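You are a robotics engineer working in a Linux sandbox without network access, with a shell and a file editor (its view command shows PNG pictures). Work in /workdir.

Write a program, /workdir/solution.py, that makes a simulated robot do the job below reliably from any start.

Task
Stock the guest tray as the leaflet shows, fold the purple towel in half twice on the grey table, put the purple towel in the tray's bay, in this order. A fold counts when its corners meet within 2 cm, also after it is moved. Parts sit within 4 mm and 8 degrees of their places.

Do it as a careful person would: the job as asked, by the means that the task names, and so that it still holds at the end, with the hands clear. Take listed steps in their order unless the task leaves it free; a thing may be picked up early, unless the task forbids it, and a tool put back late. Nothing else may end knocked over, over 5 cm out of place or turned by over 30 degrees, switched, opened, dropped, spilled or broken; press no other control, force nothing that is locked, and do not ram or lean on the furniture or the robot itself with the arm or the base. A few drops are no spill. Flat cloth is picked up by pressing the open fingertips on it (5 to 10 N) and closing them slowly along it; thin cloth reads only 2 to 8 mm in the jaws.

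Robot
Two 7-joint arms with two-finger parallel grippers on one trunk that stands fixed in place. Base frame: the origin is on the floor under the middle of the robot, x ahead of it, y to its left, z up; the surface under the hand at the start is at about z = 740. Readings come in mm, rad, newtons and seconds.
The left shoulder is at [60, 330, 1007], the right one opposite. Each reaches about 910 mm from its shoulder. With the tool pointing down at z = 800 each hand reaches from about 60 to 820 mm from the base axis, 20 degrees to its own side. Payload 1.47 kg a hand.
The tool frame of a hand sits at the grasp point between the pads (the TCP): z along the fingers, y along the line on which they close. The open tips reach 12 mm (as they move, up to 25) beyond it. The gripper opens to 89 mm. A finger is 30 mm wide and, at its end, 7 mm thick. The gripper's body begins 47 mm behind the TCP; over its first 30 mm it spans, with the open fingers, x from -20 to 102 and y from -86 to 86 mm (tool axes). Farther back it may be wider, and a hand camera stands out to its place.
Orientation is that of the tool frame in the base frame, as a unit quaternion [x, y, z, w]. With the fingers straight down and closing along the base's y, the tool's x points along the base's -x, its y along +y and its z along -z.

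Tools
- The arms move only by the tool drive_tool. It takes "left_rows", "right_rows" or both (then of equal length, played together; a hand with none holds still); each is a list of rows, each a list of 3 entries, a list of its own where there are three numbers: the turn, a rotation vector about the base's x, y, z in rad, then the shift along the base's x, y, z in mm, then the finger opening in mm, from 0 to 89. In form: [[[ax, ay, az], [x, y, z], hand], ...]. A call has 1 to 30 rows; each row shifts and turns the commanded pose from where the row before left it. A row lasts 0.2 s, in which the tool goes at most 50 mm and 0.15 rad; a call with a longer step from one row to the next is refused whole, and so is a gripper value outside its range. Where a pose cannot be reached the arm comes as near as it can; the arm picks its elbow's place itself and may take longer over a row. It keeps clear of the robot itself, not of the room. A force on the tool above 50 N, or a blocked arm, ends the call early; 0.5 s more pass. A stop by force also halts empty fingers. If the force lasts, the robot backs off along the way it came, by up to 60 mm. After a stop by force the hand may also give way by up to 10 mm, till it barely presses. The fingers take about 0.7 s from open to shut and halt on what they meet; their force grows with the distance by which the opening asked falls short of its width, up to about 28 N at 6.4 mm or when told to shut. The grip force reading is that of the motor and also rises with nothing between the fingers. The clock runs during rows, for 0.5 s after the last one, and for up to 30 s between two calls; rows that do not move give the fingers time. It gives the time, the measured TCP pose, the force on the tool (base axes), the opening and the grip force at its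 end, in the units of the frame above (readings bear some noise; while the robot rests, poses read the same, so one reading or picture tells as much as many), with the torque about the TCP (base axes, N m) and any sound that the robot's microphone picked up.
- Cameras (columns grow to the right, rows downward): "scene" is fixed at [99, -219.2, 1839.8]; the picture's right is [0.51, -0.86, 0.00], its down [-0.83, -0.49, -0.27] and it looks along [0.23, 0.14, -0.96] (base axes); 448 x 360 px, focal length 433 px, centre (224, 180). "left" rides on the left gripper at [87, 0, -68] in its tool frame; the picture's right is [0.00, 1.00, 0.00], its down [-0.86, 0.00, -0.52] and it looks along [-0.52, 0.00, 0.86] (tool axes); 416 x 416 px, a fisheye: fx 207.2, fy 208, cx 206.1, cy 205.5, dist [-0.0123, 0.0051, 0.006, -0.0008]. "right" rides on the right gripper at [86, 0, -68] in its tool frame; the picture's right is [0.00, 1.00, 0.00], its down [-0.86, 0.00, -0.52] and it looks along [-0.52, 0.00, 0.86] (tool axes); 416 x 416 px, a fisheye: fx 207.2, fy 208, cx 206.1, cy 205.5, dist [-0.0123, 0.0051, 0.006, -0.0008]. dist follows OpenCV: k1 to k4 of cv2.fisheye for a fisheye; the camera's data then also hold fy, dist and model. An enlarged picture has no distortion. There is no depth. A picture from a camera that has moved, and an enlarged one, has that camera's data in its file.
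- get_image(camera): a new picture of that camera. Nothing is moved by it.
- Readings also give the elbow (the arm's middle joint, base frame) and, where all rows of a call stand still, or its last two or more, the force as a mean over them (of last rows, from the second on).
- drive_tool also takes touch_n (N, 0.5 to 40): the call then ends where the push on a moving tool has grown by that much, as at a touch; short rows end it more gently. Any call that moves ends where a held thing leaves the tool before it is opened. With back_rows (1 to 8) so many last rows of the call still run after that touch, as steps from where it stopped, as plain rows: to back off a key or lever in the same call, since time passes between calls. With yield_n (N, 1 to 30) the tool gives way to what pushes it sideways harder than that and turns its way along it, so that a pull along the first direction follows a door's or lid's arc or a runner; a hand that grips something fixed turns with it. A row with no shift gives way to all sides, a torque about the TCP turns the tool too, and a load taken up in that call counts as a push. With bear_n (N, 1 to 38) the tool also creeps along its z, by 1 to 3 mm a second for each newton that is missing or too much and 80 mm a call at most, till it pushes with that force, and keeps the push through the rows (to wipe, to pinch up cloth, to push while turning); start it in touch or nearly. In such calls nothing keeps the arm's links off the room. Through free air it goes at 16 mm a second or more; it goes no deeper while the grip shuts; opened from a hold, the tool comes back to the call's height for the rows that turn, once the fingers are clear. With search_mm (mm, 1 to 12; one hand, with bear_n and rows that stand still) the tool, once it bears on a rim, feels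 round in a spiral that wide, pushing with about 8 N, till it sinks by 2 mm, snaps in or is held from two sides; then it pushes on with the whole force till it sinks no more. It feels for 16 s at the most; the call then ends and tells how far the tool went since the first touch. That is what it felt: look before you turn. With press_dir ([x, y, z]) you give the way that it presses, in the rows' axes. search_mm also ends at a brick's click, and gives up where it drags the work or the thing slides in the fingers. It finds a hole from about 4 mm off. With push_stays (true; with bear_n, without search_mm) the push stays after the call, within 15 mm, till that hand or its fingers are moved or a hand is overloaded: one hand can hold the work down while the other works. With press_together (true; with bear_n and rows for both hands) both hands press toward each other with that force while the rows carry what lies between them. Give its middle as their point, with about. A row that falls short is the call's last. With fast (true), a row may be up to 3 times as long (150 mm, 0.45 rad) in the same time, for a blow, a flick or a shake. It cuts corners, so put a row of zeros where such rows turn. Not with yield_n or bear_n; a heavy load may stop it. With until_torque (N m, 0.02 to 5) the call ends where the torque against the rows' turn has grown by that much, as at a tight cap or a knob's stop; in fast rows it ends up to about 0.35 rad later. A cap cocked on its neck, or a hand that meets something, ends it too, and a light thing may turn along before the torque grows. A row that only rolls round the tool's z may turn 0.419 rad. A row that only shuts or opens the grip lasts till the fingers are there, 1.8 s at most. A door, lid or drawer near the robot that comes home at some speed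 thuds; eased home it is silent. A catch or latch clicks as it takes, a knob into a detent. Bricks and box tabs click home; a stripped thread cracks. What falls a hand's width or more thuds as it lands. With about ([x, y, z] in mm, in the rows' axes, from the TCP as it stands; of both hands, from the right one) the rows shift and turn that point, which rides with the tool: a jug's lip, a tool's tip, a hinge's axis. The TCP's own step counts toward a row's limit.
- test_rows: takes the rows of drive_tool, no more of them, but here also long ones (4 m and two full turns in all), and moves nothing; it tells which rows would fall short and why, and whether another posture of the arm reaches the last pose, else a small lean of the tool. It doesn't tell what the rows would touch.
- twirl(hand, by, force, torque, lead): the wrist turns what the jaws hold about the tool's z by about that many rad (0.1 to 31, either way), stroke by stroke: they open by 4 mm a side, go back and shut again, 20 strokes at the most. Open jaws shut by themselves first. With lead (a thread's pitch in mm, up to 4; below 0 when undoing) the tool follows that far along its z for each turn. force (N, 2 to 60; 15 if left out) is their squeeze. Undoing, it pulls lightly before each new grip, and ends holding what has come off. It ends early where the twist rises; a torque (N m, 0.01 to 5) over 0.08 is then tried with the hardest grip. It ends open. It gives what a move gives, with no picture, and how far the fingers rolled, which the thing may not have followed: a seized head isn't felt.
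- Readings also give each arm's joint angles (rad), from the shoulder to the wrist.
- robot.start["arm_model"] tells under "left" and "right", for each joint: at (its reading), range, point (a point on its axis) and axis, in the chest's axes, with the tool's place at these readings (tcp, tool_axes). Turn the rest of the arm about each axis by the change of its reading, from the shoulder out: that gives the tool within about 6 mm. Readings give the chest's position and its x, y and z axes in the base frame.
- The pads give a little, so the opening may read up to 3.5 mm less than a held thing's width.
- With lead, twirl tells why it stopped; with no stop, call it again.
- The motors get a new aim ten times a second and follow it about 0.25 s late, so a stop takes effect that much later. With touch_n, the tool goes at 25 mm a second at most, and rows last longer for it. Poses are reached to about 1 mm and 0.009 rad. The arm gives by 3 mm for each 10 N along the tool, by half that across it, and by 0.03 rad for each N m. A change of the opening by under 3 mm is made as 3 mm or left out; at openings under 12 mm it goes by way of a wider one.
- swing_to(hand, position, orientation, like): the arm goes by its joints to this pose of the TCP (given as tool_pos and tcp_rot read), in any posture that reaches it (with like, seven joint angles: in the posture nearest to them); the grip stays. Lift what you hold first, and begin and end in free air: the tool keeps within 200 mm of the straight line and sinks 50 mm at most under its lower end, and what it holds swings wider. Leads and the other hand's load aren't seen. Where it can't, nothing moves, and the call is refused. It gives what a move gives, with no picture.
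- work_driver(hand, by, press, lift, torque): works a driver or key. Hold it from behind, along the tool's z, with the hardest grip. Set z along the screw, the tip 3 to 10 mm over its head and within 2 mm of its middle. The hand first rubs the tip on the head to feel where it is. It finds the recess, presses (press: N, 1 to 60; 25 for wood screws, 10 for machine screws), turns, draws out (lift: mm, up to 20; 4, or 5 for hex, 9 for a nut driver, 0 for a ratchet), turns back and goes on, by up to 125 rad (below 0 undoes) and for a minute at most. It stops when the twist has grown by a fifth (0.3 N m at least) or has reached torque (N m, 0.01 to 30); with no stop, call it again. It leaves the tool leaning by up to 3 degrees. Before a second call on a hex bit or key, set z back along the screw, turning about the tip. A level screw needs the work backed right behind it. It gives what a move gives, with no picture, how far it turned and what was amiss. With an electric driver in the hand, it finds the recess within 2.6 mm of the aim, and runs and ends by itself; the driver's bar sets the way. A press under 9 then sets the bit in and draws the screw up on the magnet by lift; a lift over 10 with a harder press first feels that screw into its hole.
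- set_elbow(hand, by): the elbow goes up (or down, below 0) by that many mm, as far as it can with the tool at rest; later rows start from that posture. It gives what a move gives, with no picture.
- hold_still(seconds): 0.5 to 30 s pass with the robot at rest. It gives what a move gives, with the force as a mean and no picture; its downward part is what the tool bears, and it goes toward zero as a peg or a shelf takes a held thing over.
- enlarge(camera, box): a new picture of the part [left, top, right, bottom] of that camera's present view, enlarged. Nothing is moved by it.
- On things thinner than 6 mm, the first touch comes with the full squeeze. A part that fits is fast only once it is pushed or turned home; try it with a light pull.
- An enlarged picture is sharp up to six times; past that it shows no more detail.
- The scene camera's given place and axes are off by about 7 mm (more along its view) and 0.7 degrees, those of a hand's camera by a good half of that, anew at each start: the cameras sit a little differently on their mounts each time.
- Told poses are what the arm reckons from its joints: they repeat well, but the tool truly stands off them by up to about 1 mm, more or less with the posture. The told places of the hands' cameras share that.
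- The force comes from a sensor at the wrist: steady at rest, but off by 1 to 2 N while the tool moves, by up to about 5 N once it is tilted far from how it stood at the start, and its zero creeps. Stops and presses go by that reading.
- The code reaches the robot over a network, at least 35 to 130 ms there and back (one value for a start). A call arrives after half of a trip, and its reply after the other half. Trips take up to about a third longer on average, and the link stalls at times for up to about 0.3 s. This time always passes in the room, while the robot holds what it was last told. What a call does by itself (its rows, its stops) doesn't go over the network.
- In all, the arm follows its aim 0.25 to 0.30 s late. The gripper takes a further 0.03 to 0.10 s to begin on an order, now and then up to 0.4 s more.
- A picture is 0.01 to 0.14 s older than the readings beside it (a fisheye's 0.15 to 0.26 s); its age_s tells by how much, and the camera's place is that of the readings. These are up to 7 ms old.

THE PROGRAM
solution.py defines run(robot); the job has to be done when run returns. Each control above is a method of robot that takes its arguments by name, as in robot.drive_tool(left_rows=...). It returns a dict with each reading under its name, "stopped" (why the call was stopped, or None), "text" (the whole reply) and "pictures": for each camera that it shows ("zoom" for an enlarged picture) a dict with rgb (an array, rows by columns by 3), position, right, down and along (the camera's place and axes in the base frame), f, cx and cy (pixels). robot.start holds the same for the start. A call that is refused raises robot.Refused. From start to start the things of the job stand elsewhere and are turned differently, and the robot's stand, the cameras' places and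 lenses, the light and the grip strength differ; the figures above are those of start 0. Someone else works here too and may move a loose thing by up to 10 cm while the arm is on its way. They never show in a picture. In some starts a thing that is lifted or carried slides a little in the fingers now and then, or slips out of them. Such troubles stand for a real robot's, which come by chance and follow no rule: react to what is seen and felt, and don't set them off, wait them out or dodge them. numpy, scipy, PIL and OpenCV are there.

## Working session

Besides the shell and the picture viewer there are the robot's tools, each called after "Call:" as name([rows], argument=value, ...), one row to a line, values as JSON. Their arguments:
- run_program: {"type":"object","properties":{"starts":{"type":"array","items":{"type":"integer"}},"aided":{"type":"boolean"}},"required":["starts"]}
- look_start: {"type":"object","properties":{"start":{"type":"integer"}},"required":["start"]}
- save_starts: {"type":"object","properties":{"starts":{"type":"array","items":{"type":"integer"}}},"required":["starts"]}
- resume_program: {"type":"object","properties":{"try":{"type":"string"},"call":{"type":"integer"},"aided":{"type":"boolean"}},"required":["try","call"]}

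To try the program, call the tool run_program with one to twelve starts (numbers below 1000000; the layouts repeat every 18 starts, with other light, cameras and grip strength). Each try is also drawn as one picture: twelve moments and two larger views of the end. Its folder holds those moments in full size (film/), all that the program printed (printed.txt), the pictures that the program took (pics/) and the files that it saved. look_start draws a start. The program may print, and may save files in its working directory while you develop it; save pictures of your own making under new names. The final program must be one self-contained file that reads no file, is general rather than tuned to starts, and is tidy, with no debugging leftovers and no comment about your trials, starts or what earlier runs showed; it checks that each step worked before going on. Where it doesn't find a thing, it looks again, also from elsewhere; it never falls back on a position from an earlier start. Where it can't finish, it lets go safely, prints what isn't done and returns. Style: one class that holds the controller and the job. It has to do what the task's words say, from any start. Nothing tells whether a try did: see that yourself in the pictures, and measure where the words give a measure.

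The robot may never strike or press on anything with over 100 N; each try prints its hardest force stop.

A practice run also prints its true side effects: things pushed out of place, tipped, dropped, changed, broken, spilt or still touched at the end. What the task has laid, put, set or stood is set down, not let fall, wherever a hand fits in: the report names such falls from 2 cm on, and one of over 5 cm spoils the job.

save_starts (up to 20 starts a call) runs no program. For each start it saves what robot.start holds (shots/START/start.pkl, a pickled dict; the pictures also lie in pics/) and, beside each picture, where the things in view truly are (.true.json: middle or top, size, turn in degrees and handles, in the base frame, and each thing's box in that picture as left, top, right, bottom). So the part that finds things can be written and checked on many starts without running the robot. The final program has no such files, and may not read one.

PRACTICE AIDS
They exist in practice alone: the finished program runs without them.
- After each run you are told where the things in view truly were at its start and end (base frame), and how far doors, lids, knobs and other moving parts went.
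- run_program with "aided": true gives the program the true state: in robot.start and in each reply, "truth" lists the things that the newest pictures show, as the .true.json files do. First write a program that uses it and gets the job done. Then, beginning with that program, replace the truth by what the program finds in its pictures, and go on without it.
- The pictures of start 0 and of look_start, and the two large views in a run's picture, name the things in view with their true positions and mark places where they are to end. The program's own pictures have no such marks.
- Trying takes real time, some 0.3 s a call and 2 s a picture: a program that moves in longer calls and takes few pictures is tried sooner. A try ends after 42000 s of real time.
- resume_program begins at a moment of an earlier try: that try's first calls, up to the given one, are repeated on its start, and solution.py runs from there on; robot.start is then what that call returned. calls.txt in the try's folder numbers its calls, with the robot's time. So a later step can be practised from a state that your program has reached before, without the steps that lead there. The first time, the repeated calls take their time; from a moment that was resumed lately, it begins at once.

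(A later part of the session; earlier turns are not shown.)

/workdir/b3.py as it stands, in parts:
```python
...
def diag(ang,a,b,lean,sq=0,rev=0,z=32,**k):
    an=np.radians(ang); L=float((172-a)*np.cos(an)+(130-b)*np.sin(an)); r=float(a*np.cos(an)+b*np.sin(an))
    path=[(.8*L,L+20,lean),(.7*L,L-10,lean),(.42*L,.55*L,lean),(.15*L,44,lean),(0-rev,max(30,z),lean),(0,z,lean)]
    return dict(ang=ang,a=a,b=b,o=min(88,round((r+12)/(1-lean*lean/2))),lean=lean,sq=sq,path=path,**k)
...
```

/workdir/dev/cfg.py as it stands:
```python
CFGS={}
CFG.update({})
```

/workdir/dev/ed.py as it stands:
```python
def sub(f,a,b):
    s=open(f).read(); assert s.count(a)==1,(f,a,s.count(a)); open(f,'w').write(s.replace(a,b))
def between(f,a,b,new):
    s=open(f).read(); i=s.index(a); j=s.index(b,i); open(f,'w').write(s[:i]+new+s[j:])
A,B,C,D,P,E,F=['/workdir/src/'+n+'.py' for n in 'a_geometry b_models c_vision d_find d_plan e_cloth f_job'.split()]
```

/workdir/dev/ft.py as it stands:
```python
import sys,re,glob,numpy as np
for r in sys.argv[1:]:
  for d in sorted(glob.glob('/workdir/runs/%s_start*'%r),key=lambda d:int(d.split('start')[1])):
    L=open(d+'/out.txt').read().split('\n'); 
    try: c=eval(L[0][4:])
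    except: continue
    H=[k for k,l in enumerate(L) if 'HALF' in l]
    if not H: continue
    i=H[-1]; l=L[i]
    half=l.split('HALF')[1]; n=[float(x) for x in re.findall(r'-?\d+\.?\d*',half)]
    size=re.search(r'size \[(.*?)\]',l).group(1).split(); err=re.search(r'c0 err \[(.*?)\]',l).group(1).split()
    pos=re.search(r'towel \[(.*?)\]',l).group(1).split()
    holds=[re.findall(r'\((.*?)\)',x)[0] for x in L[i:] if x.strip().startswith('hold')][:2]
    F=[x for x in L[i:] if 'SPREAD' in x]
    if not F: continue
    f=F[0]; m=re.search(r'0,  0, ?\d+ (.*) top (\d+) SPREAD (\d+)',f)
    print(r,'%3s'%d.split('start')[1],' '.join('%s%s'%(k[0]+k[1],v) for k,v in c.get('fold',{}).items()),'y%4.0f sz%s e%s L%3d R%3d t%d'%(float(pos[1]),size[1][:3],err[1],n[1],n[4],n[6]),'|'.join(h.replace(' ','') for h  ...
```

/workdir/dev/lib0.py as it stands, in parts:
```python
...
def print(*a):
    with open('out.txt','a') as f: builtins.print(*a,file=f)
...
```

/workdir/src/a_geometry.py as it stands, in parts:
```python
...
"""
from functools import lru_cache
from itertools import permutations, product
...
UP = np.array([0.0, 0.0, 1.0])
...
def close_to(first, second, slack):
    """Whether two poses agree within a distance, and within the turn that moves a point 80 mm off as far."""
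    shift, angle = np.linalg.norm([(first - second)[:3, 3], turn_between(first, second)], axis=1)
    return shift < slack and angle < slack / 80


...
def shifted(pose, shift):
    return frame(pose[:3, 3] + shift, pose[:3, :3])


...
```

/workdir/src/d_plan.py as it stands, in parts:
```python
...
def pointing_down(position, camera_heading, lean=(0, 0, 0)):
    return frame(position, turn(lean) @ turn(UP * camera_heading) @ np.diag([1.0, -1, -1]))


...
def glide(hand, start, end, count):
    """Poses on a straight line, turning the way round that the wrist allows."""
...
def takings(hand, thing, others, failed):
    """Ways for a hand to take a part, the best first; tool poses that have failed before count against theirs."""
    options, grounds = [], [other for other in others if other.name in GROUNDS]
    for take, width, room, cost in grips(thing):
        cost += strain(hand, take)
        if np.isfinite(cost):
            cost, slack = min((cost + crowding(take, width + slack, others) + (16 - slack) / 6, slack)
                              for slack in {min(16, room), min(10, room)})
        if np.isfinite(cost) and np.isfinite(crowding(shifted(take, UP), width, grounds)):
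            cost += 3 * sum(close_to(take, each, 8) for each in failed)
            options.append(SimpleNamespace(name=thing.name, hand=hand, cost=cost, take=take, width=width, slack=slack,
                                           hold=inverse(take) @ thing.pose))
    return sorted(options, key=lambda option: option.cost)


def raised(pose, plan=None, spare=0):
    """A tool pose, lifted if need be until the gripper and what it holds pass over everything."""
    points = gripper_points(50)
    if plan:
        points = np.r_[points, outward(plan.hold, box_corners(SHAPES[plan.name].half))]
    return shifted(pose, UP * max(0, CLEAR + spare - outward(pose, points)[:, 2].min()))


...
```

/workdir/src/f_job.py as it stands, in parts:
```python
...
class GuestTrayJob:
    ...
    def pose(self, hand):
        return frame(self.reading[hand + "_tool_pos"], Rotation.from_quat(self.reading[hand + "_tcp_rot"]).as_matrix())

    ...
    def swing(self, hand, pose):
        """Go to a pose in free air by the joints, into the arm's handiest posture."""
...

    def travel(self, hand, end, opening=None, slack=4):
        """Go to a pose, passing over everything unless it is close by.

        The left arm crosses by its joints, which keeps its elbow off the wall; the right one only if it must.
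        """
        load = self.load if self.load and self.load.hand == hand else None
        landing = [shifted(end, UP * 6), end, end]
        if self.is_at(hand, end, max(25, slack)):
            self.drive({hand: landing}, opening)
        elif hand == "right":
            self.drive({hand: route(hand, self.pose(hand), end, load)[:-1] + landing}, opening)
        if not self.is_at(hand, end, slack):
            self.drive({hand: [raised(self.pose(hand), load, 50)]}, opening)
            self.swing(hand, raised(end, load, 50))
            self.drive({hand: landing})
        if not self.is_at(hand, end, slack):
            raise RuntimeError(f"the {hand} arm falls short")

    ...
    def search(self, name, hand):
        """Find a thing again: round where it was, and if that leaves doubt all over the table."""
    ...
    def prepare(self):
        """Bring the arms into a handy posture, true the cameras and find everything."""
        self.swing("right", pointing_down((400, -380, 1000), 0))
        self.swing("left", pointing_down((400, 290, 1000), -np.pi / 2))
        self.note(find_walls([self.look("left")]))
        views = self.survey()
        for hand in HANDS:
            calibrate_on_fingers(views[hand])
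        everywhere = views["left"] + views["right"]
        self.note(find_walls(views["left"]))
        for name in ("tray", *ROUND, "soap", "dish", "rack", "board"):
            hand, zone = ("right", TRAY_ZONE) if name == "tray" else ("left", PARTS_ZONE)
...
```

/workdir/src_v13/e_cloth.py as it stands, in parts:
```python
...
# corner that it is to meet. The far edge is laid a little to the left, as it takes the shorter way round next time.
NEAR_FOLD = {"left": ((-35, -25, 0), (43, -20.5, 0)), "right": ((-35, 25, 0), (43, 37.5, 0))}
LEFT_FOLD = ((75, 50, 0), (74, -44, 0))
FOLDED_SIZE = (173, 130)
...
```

```bash
cd /workdir; python3 dev/ft.py 056 057 058 059 060 061 062 063 2>&1 | cut -c1-170
```

```text
056   1  y -99 sz248 e0.7 L  2 R 15 t19 16.1,5.5,770|14.0,0.4,794 >   0,  3, 9   4, 10,14   7, -2,27 S 13
056   5  y  -7 sz248 e-0.5 L  2 R 13 t19 15.2,2.7,770|14.0,0.6,793 >   3,  2, 8   7,  9,14   6, -4,27 S 14
056  10  y -33 sz246 e0.5 L  1 R  8 t17 9.4,20.6,770|9.0,21.2,794 >   0,  0, 8   2, 15,10  -3,  5,27 S 16
056  12  y -46 sz244 e-0.4 L  0 R 13 t19 15.1,6.6,770|14.0,3.6,794 >   3,  0, 8   7,  9,12   5, -2,27 S 12
056  13  y  10 sz244 e1.9 L  2 R 13 t18 15.8,5.2,770|13.5,0.7,794 >   4,  1, 8   9, 10,14   8, -2,27 S 14
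056  16  y -36 sz248 e0.6 L  1 R 13 t18 15.5,6.0,770|13.7,1.3,794 >   2,  1, 9   7,  9,14   7, -4,27 S 14
058   0 dr1 y   1 sz246 e0.3 L -4 R 17 t20 14.8,3.3,770|14.0,1.0,794 >   4, -2, 9   8, 10,13   7, -1,27 S 14
058   1 dr15 y-100 sz248 e0.4 L -5 R 13 t24 16.4,5.4,770|14.0,0.7,808 >   2,  0, 9   9, 30, 3  10, 20,24 S 32
058   2 dr40 y -84 sz246 e2.5 L -8 R 14 t29 14.8,4.9,770|14.0,3.3,794 >   0, -6, 9   3, 19, 3   0,  7,26 S 27
058   3 dr1 y   0 sz246 e0.7 L -3 R 18 t30 14.7,3.0,770|13.6,0.9,794 >   4, -2, 9   3,  3,14   7,  1,27 S 7
058   8 dr15 y  -9 sz246 e-3.6 L -7 R 13 t23 14.3,3.2,771|14.0,2.4,794 >   0, -6, 9   3, 16,13   0,  2,26 S 24
058  10 dr40 y -30 sz248 e-0.1 L -9 R 16 t29 15.6,5.2,771|5.1,20.8,775 >   0, -8,15   4,-61,16   0,-83,24 S 83
058  11 dr1 y -38 sz244 e2.5 L -5 R 16 t22 15.5,7.1,770|14.5,3.8,793 >   1, -4, 9   7, 19, 7   3,  9,27 S 25
058  12 dr15 y -45 sz245 e2. L -5 R 15 t25 15.1,7.9,770|14.0,4.6,794 >   4, -2, 8   8, 21, 9   6, 11,25 S 24
058  13 dr40 y   0 sz246 e1.5 L -4 R 16 t22 15.2,5.8,770|13.5,0.7,794 >   2, -4, 9   6,  8,12   7,  0,27 S 13
058  14 dr1 y -24 sz248 e0.6 L -5 R 15 t21 15.2,5.1,770|14.4,3.8,793 >   4, -3, 9   8, 22, 8   3, 10,27 S 26
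058  17 dr15 y -82 sz248 e1.3 L -3 R 16 t20 16.5,6.1,770|13.7,0.2,794 >   7,  1, 8   5, 17,11   4,  9,26 S 19
058  35 dr40 y -82 sz248 e-0.5 L -8 R 12 t20 16.4,6.2,769|14.8,2.1,794 >   1, -6, 9   8, 20, 6   3,  5,27 S 28
059   0  y  -1 sz246 e0.9 L  2 R 16 t20 13.2,8.1,770|11.2,1.0,793 >   5,  3, 8   6,  6,13   4, -3,27 S 10
059   1  y-102 sz247 e-0.7 L -1 R 17 t21 14.3,7.2,770|12.0,1.4,794 >   0,  0, 9   0,  1,14   0, -9,28 S 10
059   2  y -74 sz246 e1.5 L -4 R 13 t20 14.8,5.1,770|13.6,2.0,794 >  -1, -3, 9   2, 10,11  -1, -2,27 S 15
059   3  y  27 sz247 e4.3 L  3 R 19 t19 12.8,5.3,770|11.2,1.6,794 >   7,  3, 8   5,  5,14   8,  0,27 S 8
059   8  y  -8 sz244 e-3.5 L -4 R  4 t20 8.4,22.9,770|8.1,21.7,793 >   0, -2, 9   3, 14,10  -3, -1,27 S 18
059  10  y -33 sz250 e0.5 L -4 R 15 t26 14.0,7.6,771|13.3,6.1,794 >   0, -3, 8  -2, 12,14  -6, -2,26 S 16
059  11  y -72 sz246 e2.5 L -2 R 13 t20 14.5,9.8,770|13.2,7.6,794 >   1, -1, 9   5,  7,13   4, -9,27 S 17
059  12  y -50 sz244 e3.8 L  3 R 16 t20 13.7,6.9,770|10.9,2.4,793 >   3,  3, 8   9,  9,12  10, -3,27 S 13
059  13  y -10 sz248 e5.5 L  4 R 19 t19 15.5,5.6,770|13.5,0.5,794 >   9,  5, 8   6,  4,13   9,  2,28 S 11
059  14  y -28 sz248 e1.9 L  1 R 13 t19 13.2,3.3,770|12.4,1.1,794 >   3,  2, 8   6,  9,13   4, -5,27 S 15
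059  17  y -85 sz246 e3.3 L  0 R 14 t19 14.3,6.9,770|12.0,1.0,794 >   1, -1, 9   5,  5,14   3, -7,27 S 13
059  35  y -85 sz248 e-0.6 L -3 R 14 t21 16.4,4.8,769|14.8,1.3,794 >   2, -2, 9   4,  4,14   1, -9,27 S 14
061   0  y   2 sz251 e7.1 L  8 R 14 t16 8.0,27.5,773|7.2,25.1,792 >   4,  7, 6   7, 14,11  10,  4,26 S 16
061   2  y -69 sz250 e6.7 L  6 R  9 t16 14.0,12.1,770|13.2,7.6,794 >   0,  7, 8  10, 14,13  10,  1,27 S 18
061   3  y   3 sz251 e6.6 L  8 R 13 t16 8.0,25.9,772|7.2,24.1,794 >   4,  7, 7   7, 13,13   9,  1,27 S 16
061   4  y  -9 sz253 e8.4 L  9 R 15 t23 14.4,9.0,770|12.0,2.8,793 >   8,  8, 6  12, 15,10  10,  7,27 S 20
061   6  y-151 sz256 e9.4 L 11 R 17 t20 8.0,24.9,772|7.2,21.8,793 >   2, 11, 6   4, 19,10  14, 15,27 S 21
061   7  y  -6 sz253 e9. L  9 R 14 t16 13.7,7.5,770|11.7,1.8,795 >   5,  9, 8  13, 16,12  18,  8,28 S 21
061   9  y -24 sz252 e5.3 L  6 R  7 t16 14.0,7.4,771|12.0,1.7,794 >   3,  6, 8  11, 12,14  10, -1,27 S 17
061  11  y -44 sz250 e9.6 L  8 R 12 t19 8.4,24.9,771|7.1,22.4,793 >   2,  8, 7   7, 16,13  10,  5,26 S 18
061  15  y  93 sz249 e4.2 L  5 R 11 t17 11.9,26.5,772|11.6,25.1,794 >   2,  6, 8  11, 11,14   8, -2,27 S 16
061  17  y -82 sz251 e7.4 L  8 R 14 t18 14.0,7.0,770|11.5,1.6,794 >   3,  8, 8   9, 14,13  14,  4,27 S 17
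063  37  y-101 sz249 e3.9 L  4 R 12 t18 9.5,19.3,772|7.5,16.1,794 >   2,  4, 8   6,  9,12   7, -4,27 S 14
063  39  y  -5 sz252 e7.8 L  8 R 14 t18 7.9,23.2,772|7.3,22.0,793 >   5,  8, 7   2, 12,13   6,  2,27 S 13
063  42  y-152 sz249 e3.6 L  5 R 13 t18 8.1,25.0,771|7.3,23.1,793 >   2,  5, 7   4, 10,12   7, -2,27 S 13
063  43  y  -7 sz250 e5.2 L  5 R 14 t17 9.3,19.5,772|7.7,16.4,794 >   4,  5, 7   8, 11,13  10, -1,26 S 14
063  44  y  -8 sz250 e3.4 L  4 R 10 t16 12.0,26.4,771|11.2,23.9,794 >   0,  3, 9   4,  8,14   4, -6,27 S 15
063  45  y -23 sz253 e4.1 L  4 R  9 t16 7.9,27.6,773|7.3,23.7,793 >   2,  4, 8   3,  9,16   2, -5,27 S 15
063  46  y -32 sz249 e2.5 L  2 R 10 t20 8.4,27.4,773|8.0,28.0,793 >   0,  1, 9   3, 19, 9   0,  3,27 S 19
063  48  y -47 sz251 e6.1 L  7 R 13 t17 8.3,27.9,772|7.2,23.7,793 >   3,  7, 7   4, 12,13   8,  0,27 S 13
063  49  y   3 sz250 e6.2 L  7 R 10 t16 12.4,20.6,771|11.5,19.0,793 >   5,  5, 7   8, 14,15   6,  0,26 S 17
063  50  y -27 sz250 e4.9 L  5 R 15 t20 8.8,24.2,772|7.2,20.4,793 >   2,  5, 7   5, 10,12   7, -3,27 S 14
063  52  y -36 sz249 e4.6 L  5 R 11 t17 9.2,28.1,773|9.2,27.4,794 >   0,  5, 8   6, 15,12   5,  1,27 S 17
```

```bash
cd /workdir; cat > dev/fin.py <<'EOF'
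import sys,re,glob,numpy as np
np.set_printoptions(precision=1,suppress=True,linewidth=200)
def load(runs):
    out=[]
    for r in runs:
        for d in sorted(glob.glob('/workdir/runs/%s_start*'%r),key=lambda d:int(d.split('start')[1])):
            L=open(d+'/out.txt').read().split('\n')
            H=[l for l in L if 'HALF' in l]; S=[l for l in L if 'SPREAD' in l and 'BAY' not in l]; B=[l for l in L if 'PEEK free' in l]
            if not(H and S and B): continue
            h=np.array(re.findall(r'-?\d+\.?\d*',H[-1].split('HALF')[1]),float)
            p=np.array(re.findall(r'-?\d+',re.search(r'0,  0, ?\d+ (.*) top',S[0]).group(1)),float).reshape(3,3)[:,:2]
            n=np.array(re.findall(r'-?\d+',B[-1].split('tips')[1]),float); P=n[3:15].reshape(4,3)[:,:2]
            out.append((r+'_'+d.split('start')[1],h[[0,1,3,4]],p,(P-P[0])[1:],L[0]))
    return out
def spread(f):
    P=np.r_[[[0,0]],f]; return np.linalg.norm(P[:,None]-P[None],axis=2).max()
if __name__=='__main__':
    D=load(sys.argv[1:])
    for n,h,p,f,c in D: print('%-8s'%n,h,p.ravel(),'S%.0f'%spread(p),f.ravel(),'S%.1f'%spread(f),c[4:][:70] if len(c)>7 else '')
    for k,name in((1,'half'),(2,'post'),(3,'final')):
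        X=np.array([d[k].ravel() for d in D]); print(name,X.mean(0),X.std(0))
    S=np.array([spread(d[3]) for d in D]); print('final spread mean %.1f sd %.1f max %.1f'%(S.mean(),S.std(),S.max()),' post',np.mean([spread(d[2]) for d in D]).round(1))
EOF
python3 dev/fin.py 063 064; cat > dev/t49.py <<'EOF'
import sys; sys.path.insert(0,'/workdir/dev')
from fin import *
from scipy.optimize import minimize
D=load(['063','064']); H=np.array([d[1] for d in D]); F=np.array([d[3] for d in D]); Pp=np.array([d[2] for d in D])
X=np.c_[np.ones(len(D)),H-H.mean(0)]
for name,y in(('c3a',F[:,0,0]),('c3b',F[:,0,1]),('c2-c1 a',F[:,1,0]-F[:,2,0]),('c2-c1 b',F[:,1,1]-F[:,2,1]),('c1a',F[:,2,0]),('c1b',F[:,2,1])):
    c=np.linalg.solve(X.T@X+np.diag([0,8,8,8,8]),X.T@y); print(name,c.round(2).tolist(),'res %.1f sd %.1f'%((X@c-y).std(),y.std()))
rng=np.random.default_rng(0); Z=rng.multivariate_normal(np.zeros(12),np.cov(np.c_[F.reshape(-1,6),Pp.reshape(-1,6)].T)*1.2,20000)
def risk(d):
    s,ma,mb,ra=d; delta=np.array([[0.4*s,1.0*s],[ma-0.5*s+ra,mb-0.4*s],[ma,mb+0.35*s]])
    out=0
    for M,z in((F,Z[:,:6]),(Pp,Z[:,6:])):
        P=np.concatenate([np.zeros((len(z),1,2)),M.mean(0)+delta+z.reshape(-1,3,2)],1); out=np.maximum(out,np.linalg.norm(P[:,:,None]-P[:,None],axis=3).max((1,2)))
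    return out
for d in((0,0,0,0),(1,0,0,0),(2,0,0,0),(3,0,0,0),(2,0,0,-2),(3,0,0,-2),(2,1,0,-2),(2,0,-1,-2),(2,0,1,-2)): r=risk(d); print(d,r.mean().round(1),(r>20).mean())
o=minimize(lambda d:np.mean(1/(1+np.exp(-(risk(d)-20)/0.7))),[2,0,0,-1],method='Nelder-Mead'); print(o.x,(risk(o.x)>20).mean())
EOF
python3 dev/t49.py
```

```text
063_37   [ 4.  4. -5. 12.] [ 2.  4.  6.  9.  7. -4.] S13 [-3.  8.  0. 11. -4. -4.] S15.5 
063_39   [ 6.  8. -6. 14.] [ 5.  8.  2. 12.  6.  2.] S12 [ 3. 11.  3. 14. -1.  3.] S14.3 
063_42   [ 4.  5. -5. 13.] [ 2.  5.  4. 10.  7. -2.] S12 [-7.  9. -5. 11. -9. -4.] S15.5 
063_43   [ 7.  5. -4. 14.] [ 4.  5.  8. 11. 10. -1.] S14 [-2.  9.  5. 12.  0.  1.] S13.0 
063_44   [ 2.  4. -3. 10.] [ 0.  3.  4.  8.  4. -6.] S14 [-4.  8. -1.  9. -5. -4.] S13.6 
063_45   [ 4.  4. -3.  9.] [ 2.  4.  3.  9.  2. -5.] S14 [ 1.  7. -1.  9. -8. -7.] S17.5 
063_46   [ 2.  2. -0. 10.] [ 0.  1.  3. 19.  0.  3.] S19 [ 0.  3.  3. 18. -6.  3.] S18.2 
063_48   [ 5.  7. -8. 13.] [ 3.  7.  4. 12.  8.  0.] S13 [ 2.  9.  4. 12. -5. -2.] S16.6 
063_49   [ 5.  7. -5. 10.] [ 5.  5.  8. 14.  6.  0.] S16 [ 7.  9.  5. 13. -3. -1.] S16.1 
063_50   [ 4.  5. -4. 15.] [ 2.  5.  5. 10.  7. -3.] S13 [-5.  9. -5. 10. -6. -4.] S14.0 
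063_52   [ 2.  5. -5. 11.] [ 0.  5.  6. 15.  5.  1.] S16 [ 1. 10.  4. 18. -2.  2.] S18.4 
064_54   [ 3.  3. -3. 11.] [ 2.  2.  2. 14.  0.  0.] S14 [ 2.  6. -1. 12. -8. -2.] S15.7 
064_55   [ 2.  5. -6. 13.] [ 0.  5.  2. 12.  7.  0.] S13 [ 0. 10.  0. 10. -5. -2.] S13.0 
064_56   [ 1.  5. -3. 12.] [ 0.  4.  0.  9.  0. -4.] S13 [  1.   5.  -1.   7. -10.  -9.] S18.4 
064_59   [ 3.  4. -4. 12.] [ 3.  3.  4. 10.  3. -3.] S13 [ 0.  8.  2. 13. -5. -3.] S17.5 
064_60   [ 4.  6. -6. 16.] [ 1.  6.  6. 11. 10.  1.] S13 [-5. 10. -1. 15. -7.  1.] S15.2 
064_61   [ 7.  8. -4. 13.] [ 6.  8.  7. 12.  8.  1.] S14 [ 4. 12.  1. 14. -3.  4.] S14.0 
064_62   [ 6.  5.  1. 14.] [ 3.  5.  4.  7.  4. -5.] S12 [ 0. 10.  1. 10. -7. -6.] S17.9 
064_65   [ 2.  2. -2.  9.] [ 0.  0.  2. 14.  0.  0.] S14 [  1.   5.   0.  14. -10.  -3.] S19.7 
064_67   [ 3.  2. -3. 10.] [ 1.  1.  5. 17.  1.  2.] S18 [ 2.  6.  5. 14. -5. -4.] S20.6 
064_69   [ 2.  2. -1.  8.] [ 0.  2.  5.  9.  1. -7.] S16 [-1.  4.  1.  9. -7. -9.] S19.7 
064_233  [ 3.  8. -7. 12.] [ 2.  6.  0. 12.  5.  1.] S12 [ 0.  9. -2. 13. -6.  0.] S13.6 
half [ 3.7  4.8 -3.9 11.9] [1.7 1.9 2.1 2.1]
post [ 2.   4.3  4.1 11.6  4.6 -1.3] [1.8 2.1 2.2 2.9 3.2 2.8]
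final [-0.1  8.   0.8 12.2 -5.5 -2.3] [3.2 2.3 2.8 2.7 2.6 3.6]
final spread mean 16.3 sd 2.3 max 20.6  post 14.0
c3a [-0.14, 0.39, 0.83, 0.13, -1.01] res 2.4 sd 3.2
c3b [8.05, 0.33, 0.45, -0.17, 0.28] res 1.1 sd 2.3
c2-c1 a [6.32, -0.02, -0.17, 0.17, -0.4] res 1.9 sd 2.4
c2-c1 b [14.45, -0.28, -0.41, 0.11, -0.16] res 1.4 sd 2.1
c1a [-5.55, 0.72, 0.07, -0.32, -0.16] res 2.1 sd 2.6
c1b [-2.27, 0.44, 0.31, -0.31, 0.1] res 3.1 sd 3.6
(0, 0, 0, 0) 16.9 0.11055
(1, 0, 0, 0) 16.5 0.08115
(2, 0, 0, 0) 16.3 0.073
(3, 0, 0, 0) 16.4 0.083
(2, 0, 0, -2) 16.1 0.0617
(3, 0, 0, -2) 16.2 0.07645
(2, 1, 0, -2) 15.9 0.0525
(2, 0, -1, -2) 16.3 0.08445
(2, 0, 1, -2) 16.1 0.05285
[ 2.2  4.2  0.7 -6.4] 0.02725
```

```bash
cd /workdir; cat > /tmp/e4.py <<'EOF'
exec(open('/workdir/dev/ed.py').read())
sub(F,'''    def travel(self, hand, end, opening=None, slack=4):''','''    def cross(self, hand, pose):
        """Swing to a pose; if no way to it is found, to one above it, or in two goes."""
        higher, halfway = (shifted(each, UP * 40) for each in (pose, glide(hand, self.pose(hand), pose, 2)[0]))
        for stops in ([pose], [higher], [halfway, higher]):
            with suppress(self.robot.Refused):
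                for stop in stops:
                    self.swing(hand, stop)
                return
        raise RuntimeError(f"the {hand} arm finds no way across")

    def travel(self, hand, end, opening=None, slack=4):''')
sub(F,'            self.swing(hand, raised(end, load, 50))\n','            self.cross(hand, raised(end, load, 50))\n')
sub(F,'self.swing("right", pointing_down((400, -380, 1000), 0))','self.cross("right", pointing_down((400, -380, 1000), 0))')
sub(F,'self.swing("left", pointing_down((400, 290, 1000), -np.pi / 2))','self.cross("left", pointing_down((400, 290, 1000), -np.pi / 2))')
sub(A,'from functools import','from contextlib import suppress\nfrom functools import')
sub(P,'close_to(take, each, 8)','close_to(take, each, 20)')
sub(E,'(43, -20.5, 0)), "right": ((-35, 25, 0), (43, 37.5, 0))}','(43, -18.5, 0)), "right": ((-35, 25, 0), (39, 40, 0))}')
sub(E,'(74, -44, 0)','(77.5, -43.5, 0)')
EOF
python3 /tmp/e4.py; python3 -c "import mk; mk.mk(default=dict(towel=1))"; cat dev/cfg.py
```

```text
1920 solution.py
[]
CFGS={}
CFG.update({'towel': 1})
```

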